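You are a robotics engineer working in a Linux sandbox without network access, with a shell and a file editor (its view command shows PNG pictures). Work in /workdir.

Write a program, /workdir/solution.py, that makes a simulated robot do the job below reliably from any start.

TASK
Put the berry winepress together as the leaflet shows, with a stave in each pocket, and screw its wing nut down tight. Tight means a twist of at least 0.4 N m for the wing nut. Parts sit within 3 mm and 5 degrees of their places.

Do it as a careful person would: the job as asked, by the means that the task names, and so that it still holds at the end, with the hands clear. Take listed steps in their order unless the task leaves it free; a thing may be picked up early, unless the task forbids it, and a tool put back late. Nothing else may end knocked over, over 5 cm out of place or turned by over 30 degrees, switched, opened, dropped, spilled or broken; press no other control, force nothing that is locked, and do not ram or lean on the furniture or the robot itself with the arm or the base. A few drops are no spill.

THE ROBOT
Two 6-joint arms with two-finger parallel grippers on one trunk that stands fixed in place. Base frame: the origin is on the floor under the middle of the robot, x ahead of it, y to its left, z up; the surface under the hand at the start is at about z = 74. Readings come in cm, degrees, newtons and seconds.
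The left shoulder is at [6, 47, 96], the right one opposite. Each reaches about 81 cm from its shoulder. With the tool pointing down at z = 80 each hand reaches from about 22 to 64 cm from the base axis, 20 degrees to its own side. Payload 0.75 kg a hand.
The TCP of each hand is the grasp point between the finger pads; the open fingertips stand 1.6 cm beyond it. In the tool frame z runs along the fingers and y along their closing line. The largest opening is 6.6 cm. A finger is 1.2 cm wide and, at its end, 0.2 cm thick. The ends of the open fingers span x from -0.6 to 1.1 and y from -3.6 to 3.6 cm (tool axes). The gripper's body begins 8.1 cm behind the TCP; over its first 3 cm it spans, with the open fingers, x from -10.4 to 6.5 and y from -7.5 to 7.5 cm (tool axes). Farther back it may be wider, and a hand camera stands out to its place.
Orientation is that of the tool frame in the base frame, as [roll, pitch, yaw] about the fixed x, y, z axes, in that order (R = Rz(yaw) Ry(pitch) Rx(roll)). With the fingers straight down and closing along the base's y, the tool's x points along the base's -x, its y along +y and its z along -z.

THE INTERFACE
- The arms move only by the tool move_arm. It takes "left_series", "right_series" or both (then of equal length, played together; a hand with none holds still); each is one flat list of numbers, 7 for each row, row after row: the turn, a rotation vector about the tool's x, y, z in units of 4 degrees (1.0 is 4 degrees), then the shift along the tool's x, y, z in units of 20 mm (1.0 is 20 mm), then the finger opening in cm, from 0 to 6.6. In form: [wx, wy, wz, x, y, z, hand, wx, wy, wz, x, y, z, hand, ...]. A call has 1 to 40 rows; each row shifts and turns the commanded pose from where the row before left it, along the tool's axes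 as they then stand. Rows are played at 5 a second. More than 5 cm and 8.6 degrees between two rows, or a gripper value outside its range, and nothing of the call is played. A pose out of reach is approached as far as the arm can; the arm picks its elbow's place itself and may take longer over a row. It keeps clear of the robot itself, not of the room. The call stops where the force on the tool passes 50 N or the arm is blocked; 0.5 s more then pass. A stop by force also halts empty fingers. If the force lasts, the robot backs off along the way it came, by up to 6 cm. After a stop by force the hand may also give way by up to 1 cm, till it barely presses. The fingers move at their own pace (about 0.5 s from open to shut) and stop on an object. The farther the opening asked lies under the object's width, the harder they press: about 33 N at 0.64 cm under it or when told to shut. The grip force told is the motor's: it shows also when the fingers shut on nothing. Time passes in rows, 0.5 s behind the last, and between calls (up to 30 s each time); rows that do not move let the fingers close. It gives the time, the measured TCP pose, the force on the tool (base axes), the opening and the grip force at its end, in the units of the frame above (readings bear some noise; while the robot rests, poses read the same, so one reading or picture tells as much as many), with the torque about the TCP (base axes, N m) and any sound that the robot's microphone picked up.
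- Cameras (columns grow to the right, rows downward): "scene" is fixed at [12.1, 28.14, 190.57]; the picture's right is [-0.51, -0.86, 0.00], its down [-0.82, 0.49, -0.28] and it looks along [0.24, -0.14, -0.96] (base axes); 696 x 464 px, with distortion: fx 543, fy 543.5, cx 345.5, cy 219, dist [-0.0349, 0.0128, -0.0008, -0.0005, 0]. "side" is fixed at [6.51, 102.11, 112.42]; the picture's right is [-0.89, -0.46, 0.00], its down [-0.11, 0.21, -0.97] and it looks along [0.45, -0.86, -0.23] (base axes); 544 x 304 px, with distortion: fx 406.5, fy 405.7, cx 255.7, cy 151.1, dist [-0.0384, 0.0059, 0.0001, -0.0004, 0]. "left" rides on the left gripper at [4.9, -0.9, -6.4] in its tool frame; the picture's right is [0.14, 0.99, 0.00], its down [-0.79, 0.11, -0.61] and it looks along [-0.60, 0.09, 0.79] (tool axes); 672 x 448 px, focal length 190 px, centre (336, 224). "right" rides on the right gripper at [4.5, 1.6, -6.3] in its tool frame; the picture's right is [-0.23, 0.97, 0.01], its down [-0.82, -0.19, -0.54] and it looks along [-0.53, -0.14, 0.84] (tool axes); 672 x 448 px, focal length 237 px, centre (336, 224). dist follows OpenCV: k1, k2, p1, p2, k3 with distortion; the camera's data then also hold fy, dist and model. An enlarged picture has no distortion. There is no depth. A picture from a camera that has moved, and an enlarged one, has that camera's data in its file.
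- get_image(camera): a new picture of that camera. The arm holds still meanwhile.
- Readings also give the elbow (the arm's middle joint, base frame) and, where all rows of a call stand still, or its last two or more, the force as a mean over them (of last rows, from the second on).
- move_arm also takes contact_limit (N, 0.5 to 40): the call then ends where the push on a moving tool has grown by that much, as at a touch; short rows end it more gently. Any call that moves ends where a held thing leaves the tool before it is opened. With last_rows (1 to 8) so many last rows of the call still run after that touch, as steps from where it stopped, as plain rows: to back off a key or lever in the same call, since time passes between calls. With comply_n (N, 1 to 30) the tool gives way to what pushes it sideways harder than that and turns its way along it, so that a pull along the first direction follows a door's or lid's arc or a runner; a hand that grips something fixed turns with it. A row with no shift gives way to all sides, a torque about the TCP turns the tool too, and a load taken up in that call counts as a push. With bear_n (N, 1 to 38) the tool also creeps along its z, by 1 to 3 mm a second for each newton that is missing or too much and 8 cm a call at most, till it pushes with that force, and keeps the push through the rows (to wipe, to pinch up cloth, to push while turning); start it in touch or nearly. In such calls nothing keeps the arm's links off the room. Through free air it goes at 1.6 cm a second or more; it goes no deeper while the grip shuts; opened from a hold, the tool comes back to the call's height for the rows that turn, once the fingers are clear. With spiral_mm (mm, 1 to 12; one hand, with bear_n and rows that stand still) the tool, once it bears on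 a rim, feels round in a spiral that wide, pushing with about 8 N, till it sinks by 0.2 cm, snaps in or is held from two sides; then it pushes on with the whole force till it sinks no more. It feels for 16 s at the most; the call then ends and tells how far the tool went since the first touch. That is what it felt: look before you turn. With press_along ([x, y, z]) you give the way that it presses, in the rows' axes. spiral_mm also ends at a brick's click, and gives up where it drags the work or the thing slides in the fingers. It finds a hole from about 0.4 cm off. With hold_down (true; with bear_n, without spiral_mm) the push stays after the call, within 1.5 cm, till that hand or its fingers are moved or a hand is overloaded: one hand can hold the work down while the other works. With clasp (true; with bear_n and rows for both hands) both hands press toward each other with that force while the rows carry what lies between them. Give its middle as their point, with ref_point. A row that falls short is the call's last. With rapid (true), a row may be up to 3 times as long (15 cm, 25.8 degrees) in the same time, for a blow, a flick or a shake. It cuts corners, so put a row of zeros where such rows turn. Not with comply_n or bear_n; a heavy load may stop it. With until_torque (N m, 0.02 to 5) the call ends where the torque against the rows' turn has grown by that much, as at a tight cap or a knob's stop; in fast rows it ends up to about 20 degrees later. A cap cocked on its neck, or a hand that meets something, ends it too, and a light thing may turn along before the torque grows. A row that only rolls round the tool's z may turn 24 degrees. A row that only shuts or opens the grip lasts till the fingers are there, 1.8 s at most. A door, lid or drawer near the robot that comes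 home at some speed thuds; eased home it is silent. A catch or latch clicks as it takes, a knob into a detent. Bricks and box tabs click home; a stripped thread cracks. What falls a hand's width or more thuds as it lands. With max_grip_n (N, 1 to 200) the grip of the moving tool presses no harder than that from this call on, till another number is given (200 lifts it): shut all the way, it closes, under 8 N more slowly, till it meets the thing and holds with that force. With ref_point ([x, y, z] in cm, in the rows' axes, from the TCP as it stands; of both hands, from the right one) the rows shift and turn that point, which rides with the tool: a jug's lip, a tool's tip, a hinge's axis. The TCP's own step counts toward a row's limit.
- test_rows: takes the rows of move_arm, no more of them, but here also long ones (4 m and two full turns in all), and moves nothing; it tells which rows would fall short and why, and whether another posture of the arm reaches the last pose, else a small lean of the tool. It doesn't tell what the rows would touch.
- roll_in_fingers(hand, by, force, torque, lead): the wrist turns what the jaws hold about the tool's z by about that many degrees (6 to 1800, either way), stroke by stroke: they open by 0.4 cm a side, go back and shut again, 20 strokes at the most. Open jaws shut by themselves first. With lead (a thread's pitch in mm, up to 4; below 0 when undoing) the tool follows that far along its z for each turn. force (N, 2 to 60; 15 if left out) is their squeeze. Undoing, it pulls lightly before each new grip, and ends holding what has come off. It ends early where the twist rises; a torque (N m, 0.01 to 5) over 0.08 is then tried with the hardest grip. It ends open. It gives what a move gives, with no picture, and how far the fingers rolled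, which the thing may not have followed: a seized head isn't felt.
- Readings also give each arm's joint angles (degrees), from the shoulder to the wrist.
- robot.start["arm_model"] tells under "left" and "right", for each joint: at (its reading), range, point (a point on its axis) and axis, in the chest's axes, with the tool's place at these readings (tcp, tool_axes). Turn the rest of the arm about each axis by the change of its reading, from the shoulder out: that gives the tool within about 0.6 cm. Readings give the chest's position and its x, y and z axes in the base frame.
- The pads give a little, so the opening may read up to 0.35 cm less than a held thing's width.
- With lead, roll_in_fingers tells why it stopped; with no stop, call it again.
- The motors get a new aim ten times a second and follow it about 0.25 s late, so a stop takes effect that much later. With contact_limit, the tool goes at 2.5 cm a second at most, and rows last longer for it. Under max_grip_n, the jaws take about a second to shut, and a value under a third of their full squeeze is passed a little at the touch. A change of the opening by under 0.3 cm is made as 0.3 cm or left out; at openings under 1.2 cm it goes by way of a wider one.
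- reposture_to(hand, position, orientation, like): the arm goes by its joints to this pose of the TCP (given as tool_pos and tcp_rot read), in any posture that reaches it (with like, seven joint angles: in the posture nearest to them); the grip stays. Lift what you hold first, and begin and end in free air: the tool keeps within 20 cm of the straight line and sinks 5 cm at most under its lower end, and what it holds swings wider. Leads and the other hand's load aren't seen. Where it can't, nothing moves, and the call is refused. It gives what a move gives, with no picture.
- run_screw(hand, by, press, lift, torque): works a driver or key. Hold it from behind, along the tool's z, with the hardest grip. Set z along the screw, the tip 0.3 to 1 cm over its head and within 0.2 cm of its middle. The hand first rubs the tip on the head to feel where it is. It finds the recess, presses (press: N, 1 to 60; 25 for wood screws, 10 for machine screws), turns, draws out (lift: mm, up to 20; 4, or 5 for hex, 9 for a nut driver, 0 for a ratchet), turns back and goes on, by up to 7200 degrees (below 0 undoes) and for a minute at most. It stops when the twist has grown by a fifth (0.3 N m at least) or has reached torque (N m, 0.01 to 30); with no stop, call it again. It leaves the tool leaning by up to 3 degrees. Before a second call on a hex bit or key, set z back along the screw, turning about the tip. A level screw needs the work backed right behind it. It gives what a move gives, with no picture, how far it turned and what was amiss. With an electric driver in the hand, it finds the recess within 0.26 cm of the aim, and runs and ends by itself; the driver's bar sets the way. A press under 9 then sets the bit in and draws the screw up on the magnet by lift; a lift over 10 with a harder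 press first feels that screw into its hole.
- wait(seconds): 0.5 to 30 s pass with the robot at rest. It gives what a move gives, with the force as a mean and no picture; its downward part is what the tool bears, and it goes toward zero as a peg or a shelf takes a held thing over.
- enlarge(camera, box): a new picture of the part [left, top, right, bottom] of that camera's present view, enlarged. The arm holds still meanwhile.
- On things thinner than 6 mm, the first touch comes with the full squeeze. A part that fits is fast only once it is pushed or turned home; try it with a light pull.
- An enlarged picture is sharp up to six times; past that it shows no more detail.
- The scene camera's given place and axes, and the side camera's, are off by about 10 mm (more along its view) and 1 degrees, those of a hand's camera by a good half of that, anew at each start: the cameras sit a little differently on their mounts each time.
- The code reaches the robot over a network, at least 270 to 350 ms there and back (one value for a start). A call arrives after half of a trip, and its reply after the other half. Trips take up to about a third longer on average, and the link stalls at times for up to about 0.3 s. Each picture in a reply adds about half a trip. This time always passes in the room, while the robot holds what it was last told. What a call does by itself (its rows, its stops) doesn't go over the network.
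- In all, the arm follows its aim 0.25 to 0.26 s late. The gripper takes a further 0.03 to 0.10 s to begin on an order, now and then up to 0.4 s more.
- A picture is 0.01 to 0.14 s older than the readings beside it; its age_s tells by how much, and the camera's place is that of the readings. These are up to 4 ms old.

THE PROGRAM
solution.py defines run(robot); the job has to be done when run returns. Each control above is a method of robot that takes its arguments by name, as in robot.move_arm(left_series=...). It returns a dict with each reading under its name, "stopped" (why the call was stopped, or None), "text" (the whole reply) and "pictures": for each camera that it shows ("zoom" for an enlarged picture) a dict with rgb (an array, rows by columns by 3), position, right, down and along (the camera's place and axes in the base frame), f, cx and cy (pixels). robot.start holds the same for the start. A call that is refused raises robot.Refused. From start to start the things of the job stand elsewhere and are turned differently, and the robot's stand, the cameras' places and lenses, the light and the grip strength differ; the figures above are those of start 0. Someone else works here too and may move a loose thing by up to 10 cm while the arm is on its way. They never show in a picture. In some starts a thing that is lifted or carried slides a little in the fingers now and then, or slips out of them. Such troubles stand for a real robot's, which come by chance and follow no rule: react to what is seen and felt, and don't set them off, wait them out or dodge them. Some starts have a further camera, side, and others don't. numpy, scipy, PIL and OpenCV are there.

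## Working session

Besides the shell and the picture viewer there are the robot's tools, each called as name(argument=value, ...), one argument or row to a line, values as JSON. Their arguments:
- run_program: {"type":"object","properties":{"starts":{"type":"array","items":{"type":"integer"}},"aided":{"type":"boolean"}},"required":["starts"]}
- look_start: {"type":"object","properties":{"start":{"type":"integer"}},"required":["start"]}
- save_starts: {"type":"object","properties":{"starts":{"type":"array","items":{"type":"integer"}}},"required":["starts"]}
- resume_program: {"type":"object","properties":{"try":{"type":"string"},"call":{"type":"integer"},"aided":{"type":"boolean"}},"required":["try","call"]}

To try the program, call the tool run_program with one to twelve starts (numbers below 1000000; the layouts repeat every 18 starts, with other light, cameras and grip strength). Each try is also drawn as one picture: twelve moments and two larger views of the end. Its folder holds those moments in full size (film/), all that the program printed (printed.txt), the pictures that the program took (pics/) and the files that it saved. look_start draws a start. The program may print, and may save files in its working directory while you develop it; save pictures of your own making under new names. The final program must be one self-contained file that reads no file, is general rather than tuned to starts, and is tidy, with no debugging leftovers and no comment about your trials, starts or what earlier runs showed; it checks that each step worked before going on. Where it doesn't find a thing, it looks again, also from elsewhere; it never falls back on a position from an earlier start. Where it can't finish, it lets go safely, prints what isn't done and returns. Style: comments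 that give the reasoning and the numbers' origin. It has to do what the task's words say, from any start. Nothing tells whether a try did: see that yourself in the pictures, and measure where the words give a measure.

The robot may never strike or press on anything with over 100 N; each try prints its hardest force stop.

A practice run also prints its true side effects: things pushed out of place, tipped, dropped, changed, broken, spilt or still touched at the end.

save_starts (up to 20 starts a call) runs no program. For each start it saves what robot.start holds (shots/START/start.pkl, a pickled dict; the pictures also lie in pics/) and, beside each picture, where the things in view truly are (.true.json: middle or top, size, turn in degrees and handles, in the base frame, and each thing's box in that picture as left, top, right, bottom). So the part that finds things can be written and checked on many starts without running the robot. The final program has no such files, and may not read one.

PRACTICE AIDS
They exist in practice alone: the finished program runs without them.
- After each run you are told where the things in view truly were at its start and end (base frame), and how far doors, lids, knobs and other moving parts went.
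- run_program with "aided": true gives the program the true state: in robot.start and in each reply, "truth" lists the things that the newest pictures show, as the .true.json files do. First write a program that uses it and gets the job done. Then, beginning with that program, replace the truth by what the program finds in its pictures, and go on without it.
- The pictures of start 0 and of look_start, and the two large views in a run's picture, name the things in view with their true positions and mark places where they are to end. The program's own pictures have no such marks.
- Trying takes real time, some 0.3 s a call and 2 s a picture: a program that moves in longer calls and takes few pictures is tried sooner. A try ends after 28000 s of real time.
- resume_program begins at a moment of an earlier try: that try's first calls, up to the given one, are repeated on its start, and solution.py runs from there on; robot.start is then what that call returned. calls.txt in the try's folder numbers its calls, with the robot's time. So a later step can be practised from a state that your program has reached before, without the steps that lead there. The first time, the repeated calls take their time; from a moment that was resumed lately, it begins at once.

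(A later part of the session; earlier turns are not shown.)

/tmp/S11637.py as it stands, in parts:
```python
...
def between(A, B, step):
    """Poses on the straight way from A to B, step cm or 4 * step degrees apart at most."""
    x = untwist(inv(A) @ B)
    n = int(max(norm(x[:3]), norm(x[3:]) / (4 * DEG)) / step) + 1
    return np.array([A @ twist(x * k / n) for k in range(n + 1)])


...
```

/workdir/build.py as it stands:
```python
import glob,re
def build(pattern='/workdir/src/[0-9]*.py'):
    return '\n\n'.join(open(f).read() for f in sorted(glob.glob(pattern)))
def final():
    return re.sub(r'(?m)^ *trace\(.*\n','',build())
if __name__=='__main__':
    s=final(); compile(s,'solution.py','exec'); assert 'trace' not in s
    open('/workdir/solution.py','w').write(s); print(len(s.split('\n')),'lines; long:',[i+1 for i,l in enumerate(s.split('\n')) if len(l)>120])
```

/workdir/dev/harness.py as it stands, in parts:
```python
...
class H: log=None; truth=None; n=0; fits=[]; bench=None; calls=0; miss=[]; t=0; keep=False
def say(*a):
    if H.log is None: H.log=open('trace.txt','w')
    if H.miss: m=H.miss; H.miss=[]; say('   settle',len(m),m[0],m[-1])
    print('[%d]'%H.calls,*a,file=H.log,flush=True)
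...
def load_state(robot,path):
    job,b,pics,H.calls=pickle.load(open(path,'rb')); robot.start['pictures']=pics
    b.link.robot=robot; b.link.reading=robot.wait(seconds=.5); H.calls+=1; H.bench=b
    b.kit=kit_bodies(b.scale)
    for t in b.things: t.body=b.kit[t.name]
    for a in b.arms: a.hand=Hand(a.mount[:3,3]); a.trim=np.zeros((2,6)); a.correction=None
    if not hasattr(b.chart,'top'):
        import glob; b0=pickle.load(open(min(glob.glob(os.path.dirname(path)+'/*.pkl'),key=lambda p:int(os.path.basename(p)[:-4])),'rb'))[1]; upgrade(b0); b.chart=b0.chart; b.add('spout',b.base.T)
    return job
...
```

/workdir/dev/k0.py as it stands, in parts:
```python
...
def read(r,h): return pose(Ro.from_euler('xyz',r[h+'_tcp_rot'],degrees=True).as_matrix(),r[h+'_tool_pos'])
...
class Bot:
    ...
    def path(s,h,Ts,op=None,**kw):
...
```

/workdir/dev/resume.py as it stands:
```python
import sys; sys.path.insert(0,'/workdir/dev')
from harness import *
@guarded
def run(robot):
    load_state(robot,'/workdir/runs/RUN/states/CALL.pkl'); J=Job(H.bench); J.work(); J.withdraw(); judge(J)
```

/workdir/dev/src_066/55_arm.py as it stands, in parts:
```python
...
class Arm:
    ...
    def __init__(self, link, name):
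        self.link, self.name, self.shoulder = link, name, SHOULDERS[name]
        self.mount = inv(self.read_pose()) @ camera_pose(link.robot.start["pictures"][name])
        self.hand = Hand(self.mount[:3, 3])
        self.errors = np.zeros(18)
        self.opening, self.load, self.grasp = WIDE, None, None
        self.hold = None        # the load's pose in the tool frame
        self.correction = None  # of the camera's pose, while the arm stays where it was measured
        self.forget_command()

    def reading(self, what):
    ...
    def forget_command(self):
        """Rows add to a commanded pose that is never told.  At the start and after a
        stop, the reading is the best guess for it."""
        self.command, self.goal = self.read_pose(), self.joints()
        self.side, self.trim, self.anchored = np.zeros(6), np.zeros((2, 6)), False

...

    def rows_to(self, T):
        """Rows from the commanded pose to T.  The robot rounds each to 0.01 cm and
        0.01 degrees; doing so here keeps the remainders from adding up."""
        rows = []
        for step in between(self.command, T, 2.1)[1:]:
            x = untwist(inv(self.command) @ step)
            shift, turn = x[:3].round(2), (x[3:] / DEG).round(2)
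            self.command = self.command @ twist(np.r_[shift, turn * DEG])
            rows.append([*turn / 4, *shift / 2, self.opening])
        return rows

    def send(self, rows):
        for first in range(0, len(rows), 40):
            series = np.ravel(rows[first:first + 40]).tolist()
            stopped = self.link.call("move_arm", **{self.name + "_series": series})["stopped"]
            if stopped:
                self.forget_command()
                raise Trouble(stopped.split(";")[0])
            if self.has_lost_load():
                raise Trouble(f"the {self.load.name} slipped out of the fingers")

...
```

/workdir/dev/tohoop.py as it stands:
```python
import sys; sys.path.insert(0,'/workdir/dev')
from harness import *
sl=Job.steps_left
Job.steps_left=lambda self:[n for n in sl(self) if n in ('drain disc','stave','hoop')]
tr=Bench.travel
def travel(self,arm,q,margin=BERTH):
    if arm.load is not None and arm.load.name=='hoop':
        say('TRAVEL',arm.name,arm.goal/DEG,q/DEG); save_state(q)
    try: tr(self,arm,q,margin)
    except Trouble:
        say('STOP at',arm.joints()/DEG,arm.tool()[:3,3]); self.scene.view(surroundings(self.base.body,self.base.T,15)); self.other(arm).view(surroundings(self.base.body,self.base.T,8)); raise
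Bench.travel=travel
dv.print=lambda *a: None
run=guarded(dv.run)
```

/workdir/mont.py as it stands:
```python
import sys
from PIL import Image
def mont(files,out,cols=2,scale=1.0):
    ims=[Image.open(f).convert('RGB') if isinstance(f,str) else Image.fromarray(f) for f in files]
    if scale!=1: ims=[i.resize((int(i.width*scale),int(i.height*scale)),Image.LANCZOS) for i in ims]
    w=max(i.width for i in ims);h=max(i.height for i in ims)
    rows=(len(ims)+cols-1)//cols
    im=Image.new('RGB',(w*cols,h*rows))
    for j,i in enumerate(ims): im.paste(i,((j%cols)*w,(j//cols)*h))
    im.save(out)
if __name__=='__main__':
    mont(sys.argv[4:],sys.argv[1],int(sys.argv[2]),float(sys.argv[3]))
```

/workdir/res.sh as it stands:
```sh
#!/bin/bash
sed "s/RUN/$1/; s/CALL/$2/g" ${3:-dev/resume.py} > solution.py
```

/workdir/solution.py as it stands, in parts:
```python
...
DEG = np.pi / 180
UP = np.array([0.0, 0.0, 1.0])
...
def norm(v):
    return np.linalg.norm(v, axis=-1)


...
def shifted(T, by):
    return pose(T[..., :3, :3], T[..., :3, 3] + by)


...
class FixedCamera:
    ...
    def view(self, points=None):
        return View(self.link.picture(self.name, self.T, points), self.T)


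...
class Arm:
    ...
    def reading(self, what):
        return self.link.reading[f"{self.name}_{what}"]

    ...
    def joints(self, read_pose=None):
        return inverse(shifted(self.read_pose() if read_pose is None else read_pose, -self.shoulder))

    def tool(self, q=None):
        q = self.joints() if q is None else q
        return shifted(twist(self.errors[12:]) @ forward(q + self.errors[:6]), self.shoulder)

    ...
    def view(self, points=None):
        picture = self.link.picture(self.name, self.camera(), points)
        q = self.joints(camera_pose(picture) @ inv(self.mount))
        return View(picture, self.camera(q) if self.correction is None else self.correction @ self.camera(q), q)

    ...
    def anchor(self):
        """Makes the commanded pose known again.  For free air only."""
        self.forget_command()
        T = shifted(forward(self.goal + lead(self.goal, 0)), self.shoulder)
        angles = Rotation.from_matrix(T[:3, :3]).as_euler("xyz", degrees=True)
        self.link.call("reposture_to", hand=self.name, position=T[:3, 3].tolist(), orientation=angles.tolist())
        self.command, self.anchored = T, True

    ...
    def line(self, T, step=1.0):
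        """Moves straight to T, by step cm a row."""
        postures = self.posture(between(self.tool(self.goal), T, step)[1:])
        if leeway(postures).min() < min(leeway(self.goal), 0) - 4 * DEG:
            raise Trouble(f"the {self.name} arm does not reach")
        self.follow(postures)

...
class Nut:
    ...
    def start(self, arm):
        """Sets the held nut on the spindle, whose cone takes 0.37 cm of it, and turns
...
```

```bash
cd /workdir && cp dev/final_074.py solution.py; grep -A45 -m1 "PLAN hoop" runs/075_start164/trace.txt | grep -v "state saved" | cut -c1-330; grep -A2 calibrated runs/075_start164/trace.txt
```

```text
[445] PLAN hoop 0 3.5 left (0, 41, 0, 0.5, 0) 
[448]   fit 110 take hoop 0.73 397 [57.79 14.59 73.48] yaw -67.4 lean 0.0 sd [0.04 0.04 0.04]
[448]   moved by [-0.    0.02 -0.07  0.    0.    0.  ]
[453]    settle 3 [-0.12 -0.09  0.09] [-0.06 -0.    0.03]
[453]   gripped 0.56 0.5 [0.07 0.01 0.04]
[455] TRAVEL left [-19.32  55.16  61.89 -43.9   41.92  77.64] [-51.22  44.7   51.17  32.8   53.36 -50.74]
[455]   travel left crowding 0.1 (9, 88)
[456] !! move_arm ['stopped in row 5 (left hand): the force on the tool passed its limit at 50 N (the readings are from after the stop); the commanded pose is now the measured one'] [[-15.2, 5.0, -1.2], [-1.7, -0.7, -0.7]]
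[456] STOP at [-19.33  56.47  61.99 -42.82  42.29  78.  ] [62.41 17.45 78.  ]
[458] TROUBLE stopped in row 5 (left hand): the force on the tool passed its limit at 50 N (the readings are from after the stop)
[459] !! move_arm ['stopped in row 4 (left hand): the force on the tool passed its limit at 50 N (the readings are from after the stop); the commanded pose is now the measured one'] [[-15.4, 4.7, -0.7], [-1.2, 0.5, 1.2]]
[459] TROUBLE stopped in row 4 (left hand): the force on the tool passed its limit at 50 N (the readings are from after the stop)
[460] !! move_arm ['stopped in row 5 (left hand): the force on the tool passed its limit at 50 N (the readings are from after the stop); the commanded pose is now the measured one'] [[-12.9, 4.6, 0.6], [-1.5, -0.3, 0.7]]
[460] TROUBLE stopped in row 5 (left hand): the force on the tool passed its limit at 50 N (the readings are from after the stop)
[461] !! move_arm ['stopped in row 5 (left hand): the force on the tool passed its limit at 50 N (the readings are from after the stop); the commanded pose is now the measured one'] [[-13.1, 3.7, -0.4], [-0.7, 0.8, 0.3]]
[461] TROUBLE stopped in row 5 (left hand): the force on the tool passed its limit at 50 N (the readings are from after the stop)
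[462] TRAVEL left [-19.28  53.04  62.68 -36.65  48.63  71.12] [ 19.33  41.73  85.61 -38.08  72.47 128.91]
[462]   travel left crowding 0.1 (2, 25)
[464] !! move_arm ['stopped in row 6 (left hand): the force on the tool passed its limit at 50 N (the readings are from after the stop); the commanded pose is now the measured one'] [[-17.9, 5.8, -1.5], [-0.6, 0.8, 0.1]]
[464] STOP at [-19.28  54.37  62.81 -35.74  48.85  71.57] [60.31 18.57 78.45]
[466] TRAVEL left [-19.28  54.37  62.81 -35.74  48.85  71.57] [ 19.33  37.28  85.03 -37.26  76.35 125.6 ]
[466]   travel left crowding 0.1 (2, 26)
[468] !! move_arm ['stopped in row 6 (left hand): the force on the tool passed its limit at 50 N (the readings are from after the stop); the commanded pose is now the measured one'] [[-17.3, 5.7, -1.2], [-1.2, 0.5, 0.9]]
[468] STOP at [-18.96  53.62  63.23 -35.01  49.34  72.81] [60.3  19.01 78.88]
[470] TROUBLE stopped in row 6 (left hand): the force on the tool passed its limit at 50 N (the readings are from after the stop)
[471] TRAVEL left [-18.97  52.06  63.19 -34.24  50.62  71.59] [ 19.33  41.73  85.61 -38.08  72.47 128.91]
[471]   travel left crowding 0.1 (2, 25)
[475]   fit 111 look hoop 0.65 630 [45.71 49.91 77.16] yaw -89.6 lean 1.1 sd [0.06 0.03 0.03]
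[475]   slid [-0.02  0.05 -0.09 -1.27 -0.28 -0.05] 0.65 [0.06 0.03 0.03]
[475]   over place: lift 4.0 fall 0.00
[480]    settle 3 [-0.32  0.04 -0.37] [-0.06  0.03 -0.16]
[480]   fit 112 look hoop 0.71 612 [45.66 49.82 73.87] yaw -90.9 lean 0.4 sd [0.06 0.03 0.03]
[480]   slid [-0.03  0.01  0.03  0.07 -0.01  0.32] 0.71 [0.06 0.03 0.03]
[481]   down -0.13 [-0.    0.09 -0.01] [-15.9, -4.3, 6.8]
[482]   down -0.42 [ 0.01  0.09 -0.02] [-15.3, -3.5, 8.7]
[483]   down -0.7 [ 0.03  0.07 -0.03] [-19.4, -2.2, 13.3]
[484]   down -0.97 [ 0.07  0.05 -0.05] [-24.9, -3.7, 18.1]
[487]   fit 113 look hoop 0.72 609 [45.75 49.93 73.57] yaw -89.7 lean 0.5 sd [0.06 0.03 0.03]
[487]   slid [ 0.05 -0.01 -0.07  0.3   0.3  -0.56] 0.72 [0.06 0.03 0.03]
[493]   fit 114 look hoop 0.77 789 [45.69 49.85 73.55] yaw -89.9 lean 0.2 sd [0.04 0.03 0.03]
[493]   sits [-0.05 -0.01  0.01  0.07  0.15  0.05]
[62] calibrated [53.18 -4.05 73.54] yaw -11.3 scale 0.9969 left 0.58 n 24
[62]     [ 0.44 -0.29  0.12 -1.87  1.22 -0.08] [-0.5   0.26  0.31] [ 0.05  0.22 -0.  ] [ 0.1  -0.13  0.09] [-0.11  0.16  0.11]
[62]     [ 0.92 -0.19  0.15 -4.29  1.39 -1.12] [ 0.21 -0.2   0.3 ] [-0.44  0.06 -0.04] [-0.1   0.13 -0.09] [-0.25 -0.12  0.23]
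```

```bash
cd /workdir && n=$(head -456 runs/075_start164/calls.txt | grep -c enlarge); python mont.py /tmp/m.png 2 1 $(ls runs/075_start164/pics/*zoom.png | sed -n "$((n+1)),$((n+4))p")
```

```text
(no output)
```

View /tmp/m.png

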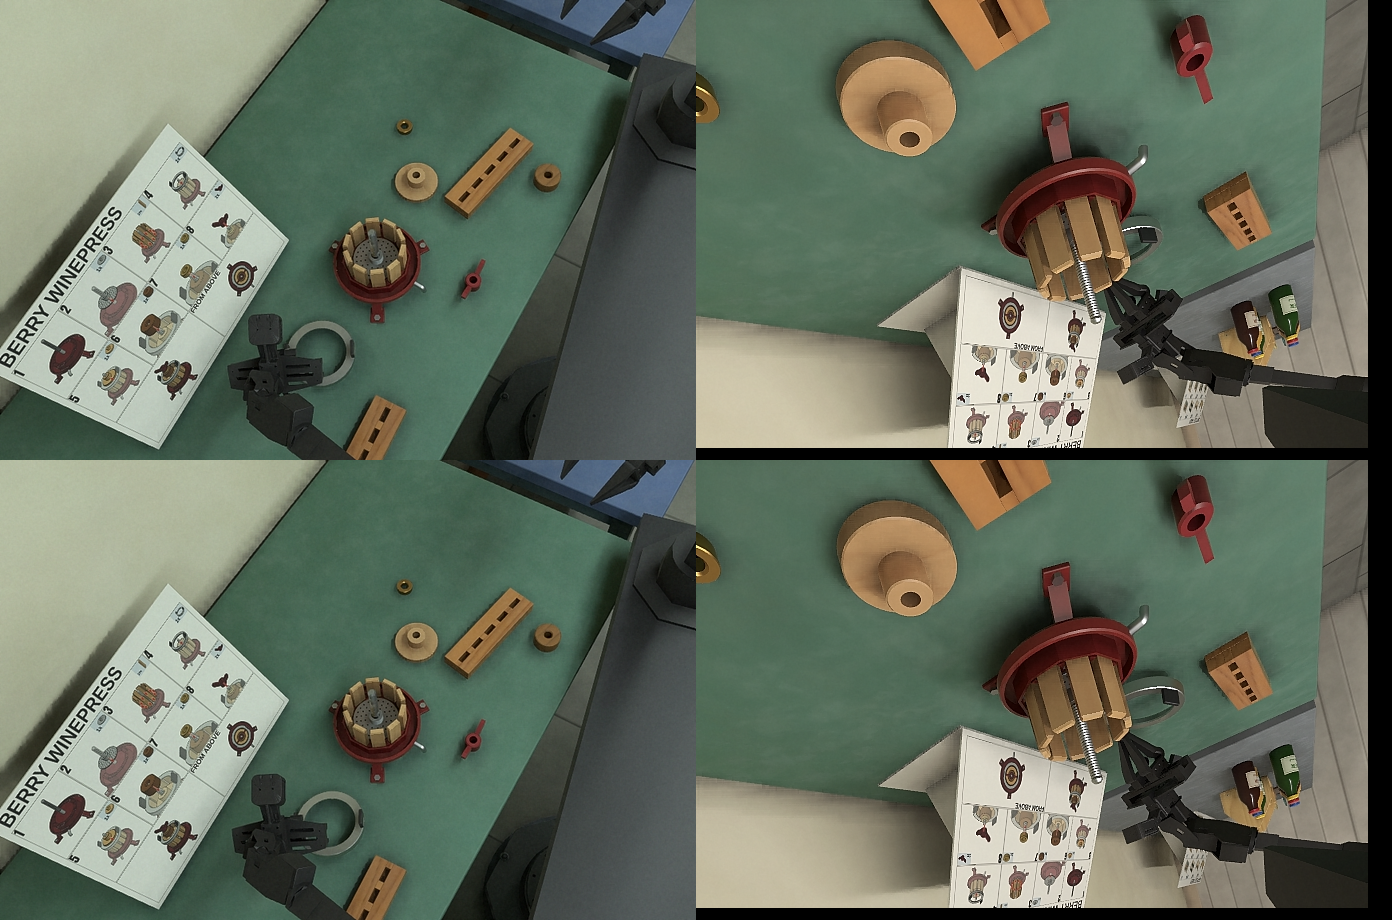

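```bash
cd /workdir; ls runs/075_start164/states | sort -n | tail -12 | tr '\n' ' '; cat > dev/probe164.py <<'EOF'
import sys; sys.path.insert(0,'/workdir/dev')
from harness import *
@guarded
def run(robot):
    q=load_state(robot,'/workdir/runs/075_start164/states/455.pkl'); b=H.bench; arm=b.arms[0]
    T=arm.tool(arm.goal); say('start',T[:3,3],arm.tool()[:3,3],arm.reading('force'),arm.reading('elbow'))
    say({k:v['position'] for k,v in robot.start['pictures'].items()})
    for k in range(1,16):
        try: arm.line(shifted(T,0.5*k*UP),0.3)
        except Trouble as e: say('stop'); break
        say(k,arm.tool()[:3,3],arm.reading('force'),arm.reading('ft_torque'),arm.reading('elbow'),arm.joints()/DEG)
        if norm(arm.reading('force'))>30: break
    b.scene.view(); b.arms[1].view(); arm.view()
    if 'side' in robot.start['pictures']: robot.get_image(camera='side')
EOF
cp dev/probe164.py solution.py
```

```text
324.pkl 353.pkl 378.pkl 421.pkl 445.pkl 455.pkl 462.pkl 466.pkl 471.pkl 495.pkl 518.pkl 526.pkl 
```

resume_program(
  try="075_start164",
  call=455,
  aided=true,
)

```text
start 164: the program ran to its end; ended at 1069 s after 6 calls; force stops 0; side effects: hb hoop is still touched; picture: runs/076_start164/film.png
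truly, at the start (base frame, cm): stave middle [45.8, 37.9, 78.2], turned -100.0 degrees; stave middle [45.1, 34.0, 78.2], turned 81.0 degrees; stave middle [44.5, 30.1, 78.2], turned 81.0 degrees; stave middle [43.9, 26.1, 78.2], turned 81.0 degrees; stave middle [43.3, 22.2, 78.2], turned 81.0 degrees; stave middle [42.7, -22.7, 78.2], turned 68.0 degrees; stave middle [41.2, -26.4, 78.2], turned 68.0 degrees; stave middle [39.7, -30.1, 78.2], turned 68.0 degrees; stave middle [38.2, -33.8, 78.2], turned -115.0 degrees; stave middle [36.7, -37.5, 78.2], turned 68.0 degrees; drain disc middle [64.4, 45.5, 74.3], turned 25.0 degrees; pressing plate middle [52.8, -23.8, 75.2], turned 138.0 degrees; spacer block middle [28.4, -32.5, 74.7], turned -117.0 degrees; thrust collar middle [59.4, -35.5, 74.0], turned -16.0 degrees; hoop middle [58.2, 15.0, 75.2], turned -157.0 degrees; wing nut middle [35.8, -6.6, 75.1], turned 80.0 degrees
truly, at the end (base frame, cm): stave middle [57.3, -0.3, 80.8], turned 133.0 degrees; stave middle [48.7, -4.3, 80.8], turned -83.0 degrees; stave middle [54.6, 1.2, 80.8], turned -11.0 degrees; stave middle [50.0, -7.1, 80.8], turned -47.0 degrees; stave middle [58.6, -3.1, 80.8], turned 97.0 degrees; stave middle [55.7, -8.2, 80.8], turned -155.0 degrees; stave middle [49.3, -1.2, 80.8], turned -119.0 degrees; stave middle [52.7, -8.6, 80.8], turned 169.0 degrees; stave middle [58.0, -6.1, 80.8], turned 61.0 degrees; stave middle [51.5, 0.8, 80.8], turned -154.0 degrees; drain disc middle [53.6, -3.6, 79.9], turned 29.0 degrees; pressing plate middle [52.8, -23.8, 75.2], turned 138.0 degrees; spacer block middle [28.4, -32.5, 74.7], turned -117.0 degrees; thrust collar middle [59.4, -35.5, 74.0], turned -16.0 degrees; hoop middle [57.8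, 15.2, 76.6], turned -158.0 degrees; wing nut middle [35.8, -6.6, 75.1], turned 80.0 degrees
```

```bash
cd /workdir && cp dev/final_074.py solution.py; cut -c1-230 runs/076_start164/trace.txt | head -24
```

```text
[456] start [62.98 17.15 79.67] [62.66 17.39 78.13] [24.3, -8.5, -15.9] [32.8, 37.71, 107.5]
[456] {'scene': array([ 30.46,  40.6 , 187.75]), 'right': array([ 25.76, -17.29, 114.55]), 'left': array([ 23.93,   3.82, 111.53]), 'side': array([ 26.8 , 101.27, 119.18])}
[457] 1 [62.65 17.31 78.67] [25.3, -9.0, -16.0] [0.08, -0.51, 0.25] [32.59, 37.71, 107.79] [-19.31  56.02  61.79 -43.25  42.31  77.86]
```

```bash
cd /workdir && cat > dev/probe164.py <<'EOF'
import sys; sys.path.insert(0,'/workdir/dev')
from harness import *
@guarded
def run(robot):
    q=load_state(robot,'/workdir/runs/075_start164/states/455.pkl'); b=H.bench; arm=b.arms[0]
    T=arm.tool(arm.goal)
    def go(z,step):
        try: arm.line(shifted(T,z*UP),step); s=''
        except Trouble as e: s='STOP'
        say(s,z,step,arm.tool()[:3,3]-T[:3,3],arm.reading('force'),np.round(arm.joints()/DEG,1)[1:3])
        if s: arm.anchor()
    for z in (1,2,3,4,6,8,11,14): go(z,0.2)
    for step in (0.4,0.7,1.0,2.0,3.0):
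        go(-0.5,0.8); go(10,step)
EOF
cp dev/probe164.py solution.py; sed -n '/^def lead/,$p' src/50_kinematics.py
```

```text
def lead(q, side, push=0.0):
    """How far the commanded angles must lie from q for the joints to come to rest
    there, with the fingertips bearing down with push newtons.  side, from -1 to 1,
    tells which way each joint moved last.  Sag and friction grow with the lever of
    the hand's weight; their factors (degrees per cm, and degrees) are fitted to
    readings in free air, those of the give (degrees per N m) to pushes."""
    lever = levers(q, -HAND / 2 * UP)
    sag = lever * [0, 0.028, 0.013, 0.05, 0.02, 0]
    friction = np.abs(lever) * [0, 0.011, 0.008, 0.02, 0, 0] + [0.14, 0.45, 0.15, 0.07, 0.16, 0.12]
    give = push * levers(q, TIP * UP) / 100 * [0.3, 0.1, 0.1, 0.4, 0.4, 3]
    return (sag + side * friction - give) * DEG
```

resume_program(
  try="075_start164",
  call=455,
  aided=true,
)

```text
start 164: the program ran to its end; ended at 1122 s after 23 calls; force stops 0; side effects: hb hoop is still touched; picture: runs/077_start164/film.png
truly, at the start (base frame, cm): stave middle [45.8, 37.9, 78.2], turned -100.0 degrees; stave middle [45.1, 34.0, 78.2], turned 81.0 degrees; stave middle [44.5, 30.1, 78.2], turned 81.0 degrees; stave middle [43.9, 26.1, 78.2], turned 81.0 degrees; stave middle [43.3, 22.2, 78.2], turned 81.0 degrees; stave middle [42.7, -22.7, 78.2], turned 68.0 degrees; stave middle [41.2, -26.4, 78.2], turned 68.0 degrees; stave middle [39.7, -30.1, 78.2], turned 68.0 degrees; stave middle [38.2, -33.8, 78.2], turned -115.0 degrees; stave middle [36.7, -37.5, 78.2], turned 68.0 degrees; drain disc middle [64.4, 45.5, 74.3], turned 25.0 degrees; pressing plate middle [52.8, -23.8,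 75.2], turned 138.0 degrees; spacer block middle [28.4, -32.5, 74.7], turned -117.0 degrees; thrust collar middle [59.4, -35.5, 74.0], turned -16.0 degrees; hoop middle [58.2, 15.0, 75.2], turned -157.0 degrees; wing nut middle [35.8, -6.6, 75.1], turned 80.0 degrees
truly, at the end (base frame, cm): stave middle [57.3, -0.3, 80.8], turned 133.0 degrees; stave middle [48.7, -4.3, 80.8], turned -83.0 degrees; stave middle [54.6, 1.2, 80.8], turned -11.0 degrees; stave middle [50.0, -7.1, 80.8], turned -47.0 degrees; stave middle [58.6, -3.1, 80.8], turned 97.0 degrees; stave middle [55.7, -8.2, 80.8], turned -155.0 degrees; stave middle [49.3, -1.2, 80.8], turned -119.0 degrees; stave middle [52.7, -8.6, 80.8], turned 169.0 degrees; stave middle [58.0, -6.1, 80.8], turned 61.0 degrees; stave middle [51.5, 0.8, 80.8], turned -154.0 degrees; drain disc middle [53.6, -3.6, 79.9], turned 29.0 degrees; pressing plate middle [52.8, -23.8, 75.2], turned 138.0 degrees; spacer block middle [28.4, -32.5, 74.7], turned -117.0 degrees; thrust collar middle [59.4, -35.5, 74.0], turned -16.0 degrees; hoop middle [56.5, 15.9, 76.4], turned -159.0 degrees; wing nut middle [35.8, -6.6, 75.1], turned 80.0 degrees
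```

```bash
cd /workdir && cp dev/final_074.py solution.py; grep -v '!!' runs/077_start164/trace.txt | cut -c1-200 | head -24
```

```text
[457]  1 0.2 [-0.41  0.19 -0.59] [20.6, -7.4, -15.5] [55.4 62.1]
[458]  2 0.2 [-0.6   0.2   0.04] [-3.2, 0.5, -13.4] [54.6 62.1]
[459]  3 0.2 [-0.27  0.15  1.42] [3.3, -2.2, -14.0] [53.5 61.6]
[460]  4 0.2 [-0.49  0.28  2.22] [-0.5, -0.8, -13.9] [52.4 62.1]
[461]  6 0.2 [-0.36  0.24  4.29] [-2.2, 0.9, -14.6] [50.8 61. ]
[462]  8 0.2 [-0.23  0.24  6.31] [-0.4, -0.2, -14.3] [49.  60.3]
[463]  11 0.2 [-0.14  0.2   9.28] [-1.2, 0.7, -14.2] [47.2 57.9]
[464]  14 0.2 [-0.14  0.15 12.28] [-1.4, -0.2, -14.3] [45.5 55.2]
[465]  -0.5 0.8 [-0.36  0.22 -1.42] [-22.7, 7.8, 2.7] [56.4 61.9]
[466]  10 0.4 [-0.31  0.21  8.27] [-1.5, 0.9, -14.3] [47.6 59.2]
[467]  -0.5 0.8 [-0.26  0.24 -1.29] [-18.9, 6.1, 2.7] [56.2 62. ]
[468] STOP 10 0.7 [-1.41  0.66 -1.73] [10.9, -3.5, -3.0] [56.2 61.6]
[470]  -0.5 0.8 [-0.3   0.18 -1.12] [12.1, -4.9, -9.4] [56.1 62. ]
[471] STOP 10 1.0 [-1.57  0.62 -1.66] [-6.9, 2.1, -0.5] [56.1 61.6]
[473]  -0.5 0.8 [-0.12  0.06 -0.92] [20.2, -7.3, -9.7] [56.1 61.8]
[474] STOP 10 2.0 [-1.56  0.75 -1.52] [-3.3, 0.9, -0.5] [56.  61.1]
[476]  -0.5 0.8 [-0.23  0.14 -0.96] [14.0, -4.4, -8.7] [56.  61.9]
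[477] STOP 10 3.0 [-1.63  0.62 -1.48] [-2.9, 1.1, -1.4] [56.  61.3]
```

```bash
cd /workdir; grep '!!' runs/077_start164/trace.txt | cut -c1-70; python - <<'EOF'
p='src/55_arm.py'; t=open(p).read()
if 'strained' not in t:
    t=t.replace("""        self.correction = None  # of the camera's pose, while the arm stays where it was measured
""","""        self.correction = None  # of the camera's pose, while the arm stays where it was measured
        self.strained = False   # whether force has stopped it
""")
    t=t.replace("""    def rows_to(self, T):
""",'''    def pace(self):
        """The longest row, in cm.  When the stretched arm lifts the heavy hoop by over 0.4 cm
        a row, the motors' effort can read as the 50 N at which the robot stops."""
        return 0.25 if self.load is not None and (self.load.name == "hoop" or self.strained) else 2.1

    def rows_to(self, T):
''')
    t=t.replace("between(self.command, T, 2.1)","between(self.command, T, self.pace())")
    t=t.replace("""            if stopped:
                self.forget_command()
""","""            if stopped:
                self.forget_command()
                self.strained = self.strained or "force" in stopped
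""")
    open(p,'w').write(t)
EOF
grep -n -E "strained|pace" src/55_arm.py; ./res.sh 075_start164 445
```

```text
[468] !! move_arm ['stopped in row 10 (left hand): the arm was blocked
[471] !! move_arm ['stopped in row 8 (left hand): the arm was blocked;
[474] !! move_arm ['stopped in row 6 (left hand): the arm was blocked;
[477] !! move_arm ['stopped in row 6 (left hand): the arm was blocked;
102:        self.strained = False   # whether force has stopped it
156:    def pace(self):
159:        return 0.25 if self.load is not None and (self.load.name == "hoop" or self.strained) else 2.1
165:        for step in between(self.command, T, self.pace())[1:]:
178:                self.strained = self.strained or "force" in stopped
```

resume_program(
  try="075_start164",
  call=445,
  aided=true,
)

```text
start 164: the program ran to its end; ended at 1233 s after 82 calls; force stops 0; side effects: hb press plate is still touched; picture: runs/078_start164/film.png
truly, at the start (base frame, cm): stave middle [45.8, 37.9, 78.2], turned -100.0 degrees; stave middle [45.1, 34.0, 78.2], turned 81.0 degrees; stave middle [44.5, 30.1, 78.2], turned 81.0 degrees; stave middle [43.9, 26.1, 78.2], turned 81.0 degrees; stave middle [43.3, 22.2, 78.2], turned 81.0 degrees; stave middle [42.7, -22.7, 78.2], turned 68.0 degrees; stave middle [41.2, -26.4, 78.2], turned 68.0 degrees; stave middle [39.7, -30.1, 78.2], turned 68.0 degrees; stave middle [38.2, -33.8, 78.2], turned -115.0 degrees; stave middle [36.7, -37.5, 78.2], turned 68.0 degrees; drain disc middle [64.4, 45.5, 74.3], turned 25.0 degrees; pressing plate middle [52.8, -23.8, 75.2], turned 138.0 degrees; spacer block middle [28.4, -32.5, 74.7], turned -117.0 degrees; thrust collar middle [59.4, -35.5, 74.0],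 turned -16.0 degrees; hoop middle [58.2, 15.0, 75.2], turned -157.0 degrees; wing nut middle [35.8, -6.6, 75.1], turned 80.0 degrees
truly, at the end (base frame, cm): stave middle [57.2, -0.4, 80.8], turned 133.0 degrees; stave middle [48.7, -4.3, 80.8], turned -83.0 degrees; stave middle [54.6, 1.2, 80.8], turned -12.0 degrees; stave middle [50.0, -7.1, 80.8], turned -47.0 degrees; stave middle [58.6, -3.1, 80.8], turned 97.0 degrees; stave middle [55.7, -8.2, 80.8], turned -155.0 degrees; stave middle [49.2, -1.2, 80.8], turned -119.0 degrees; stave middle [52.7, -8.6, 80.8], turned 169.0 degrees; stave middle [57.9, -6.1, 80.8], turned 61.0 degrees; stave middle [51.6, 0.8, 80.8], turned -155.0 degrees; drain disc middle [53.6, -3.6, 79.9], turned 29.0 degrees; pressing plate middle [52.8, -23.7, 75.2], turned 138.0 degrees; spacer block middle [28.4, -32.5, 74.7], turned -117.0 degrees; thrust collar middle [59.4, -35.5, 74.0], turned -16.0 degrees; hoop middle [53.6, -3.8, 85.3], turned -102.0 degrees; wing nut middle [35.8, -6.6, 75.1], turned 80.0 degrees
EXC  2.1
                                                                          ^^^^^^^^^^^^^
AttributeError: 'Arm' object has no attribute 'strained'
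```

```bash
cd /workdir && cp dev/final_074.py solution.py; grep -A40 -m1 "PLAN hoop" runs/078_start164/trace.txt | grep -v -E "state saved|anchor" | cut -c1-140 | head -34; grep -E "TROUBLE|END" runs/078_start164/trace.txt | head
```

```text
[468] PLAN hoop 0 3.5 left (0, 41, 0, 0.5, 0) 
[471]   fit 13 take hoop 0.73 394 [57.78 14.6  73.49] yaw -67.4 lean 0.0 sd [0.04 0.04 0.04]
[471]   moved by [-0.01  0.02 -0.05  0.   -0.    0.  ]
[479]    settle 6 [ 0.11 -0.09  0.08] [0.05 0.01 0.08]
[479]   gripped 0.56 0.5 [ 0.05 -0.01  0.07]
[481]   travel left crowding 0.2 (9, 88)
[489]   fit 14 look hoop 0.54 634 [53.18 -3.78 90.51] yaw -11.2 lean 2.0 sd [0.04 0.04 0.03]
[489]   slid [-0.02  0.02  0.07 -0.86 -0.26  0.57] 0.54 [0.04 0.04 0.03]
[489]   over place: lift 8.0 fall 0.00
[504]    settle 10 [-0.14  0.29 -0.73] [-0.06 -0.14 -0.31]
[504]   fit 15 look hoop 0.58 599 [53.15 -4.09 85.06] yaw -11.2 lean 0.2 sd [0.04 0.04 0.03]
[504]   slid [ 0.02 -0.02 -0.02 -0.06  0.04 -0.13] 0.58 [0.04 0.04 0.03]
[505]   down 0.32 [ 0.11 -0.03  0.67] [-2.1, 0.9, 2.1]
[506]   down -0.35 [ 0.1  -0.28  0.43] [-0.5, -0.6, 4.7]
[507]   down -0.78 [ 0.14 -0.28  0.25] [2.0, -3.8, 6.6]
[510]   fit 16 look hoop 0.60 629 [53.15 -4.08 83.66] yaw -11.8 lean 0.3 sd [0.04 0.04 0.03]
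[510]   slid [ 0.04  0.02  0.02  0.46  0.15 -0.06] 0.6 [0.04 0.04 0.03]
[516]   fit 17 look hoop 0.69 780 [53.13 -4.14 83.58] yaw -12.4 lean 0.2 sd [0.03 0.04 0.03]
[516]   sits [-0.03 -0.09 -0.01  0.19 -0.16 -1.15]
[516] PLAN pressing plate 0 2.1 right (0, 33, 0, 3.6, 0) 
[516]   travel left crowding 0.1 (2, 60)
[523]   fit 19 take pressing plate 0.85 243 [ 52.35 -24.14  73.51] yaw -45.0 lean 0.0 sd [0.04 0.04 0.04]
[523]   moved by [ 0.05  0.08 -0.03  0.   -0.   -0.  ]
[527]    settle 2 [-0.03  0.03  0.09] [-0.05 -0.04  0.06]
[527]   gripped 3.5 3.59 [-0.01  0.01  0.04]
[527] Traceback (most recent call last):
  File "/workdir/dev/harness.py", line 71, in run
    try: f(robot)
         ~^^^^^^^
  File "solution.py", line 5, in run
    load_state(robot,'/workdir/runs/075_start164/states/445.pkl'); J=Job(H.bench); J.work(); J.withdraw(); judge(J)
                                                                                   ~~~~~~^^
  File "/tmp/S12063.py", line 2090, in work
    self.advance(self.steps_left()[0])
```

```bash
cd /workdir && python - <<'EOF'
p='src/55_arm.py'; t=open(p).read()
t=t.replace("# whether force has stopped it","# whether it has been stopped by force or as blocked")
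t=t.replace('''When the stretched arm lifts the heavy hoop by over 0.4 cm
        a row, the motors' effort can read as the 50 N at which the robot stops."""''','''A stretched arm cannot lift the heavy hoop by much over
        0.4 cm a row: it falls behind, and the robot stops it as if it had met something."""''')
t=t.replace('self.strained = self.strained or "force" in stopped','self.strained = self.strained or "force" in stopped or "blocked" in stopped')
open(p,'w').write(t)
p='dev/harness.py'; t=open(p).read()
t=t.replace("a.correction=None\n","a.correction=None; a.strained=getattr(a,'strained',False)\n",1)
open(p,'w').write(t)
EOF
python build.py; diff dev/final_074.py solution.py; cp solution.py dev/built_079.py
```

```text
2090 lines; long: []
833a834
>         self.strained = False   # whether it has been stopped by force or as blocked
886a888,892
>     def pace(self):
>         """The longest row, in cm.  A stretched arm cannot lift the heavy hoop by much over
>         0.4 cm a row: it falls behind, and the robot stops it as if it had met something."""
>         return 0.25 if self.load is not None and (self.load.name == "hoop" or self.strained) else 2.1
> 
891c897
<         for step in between(self.command, T, 2.1)[1:]:
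---
>         for step in between(self.command, T, self.pace())[1:]:
903a910
>                 self.strained = self.strained or "force" in stopped or "blocked" in stopped
```

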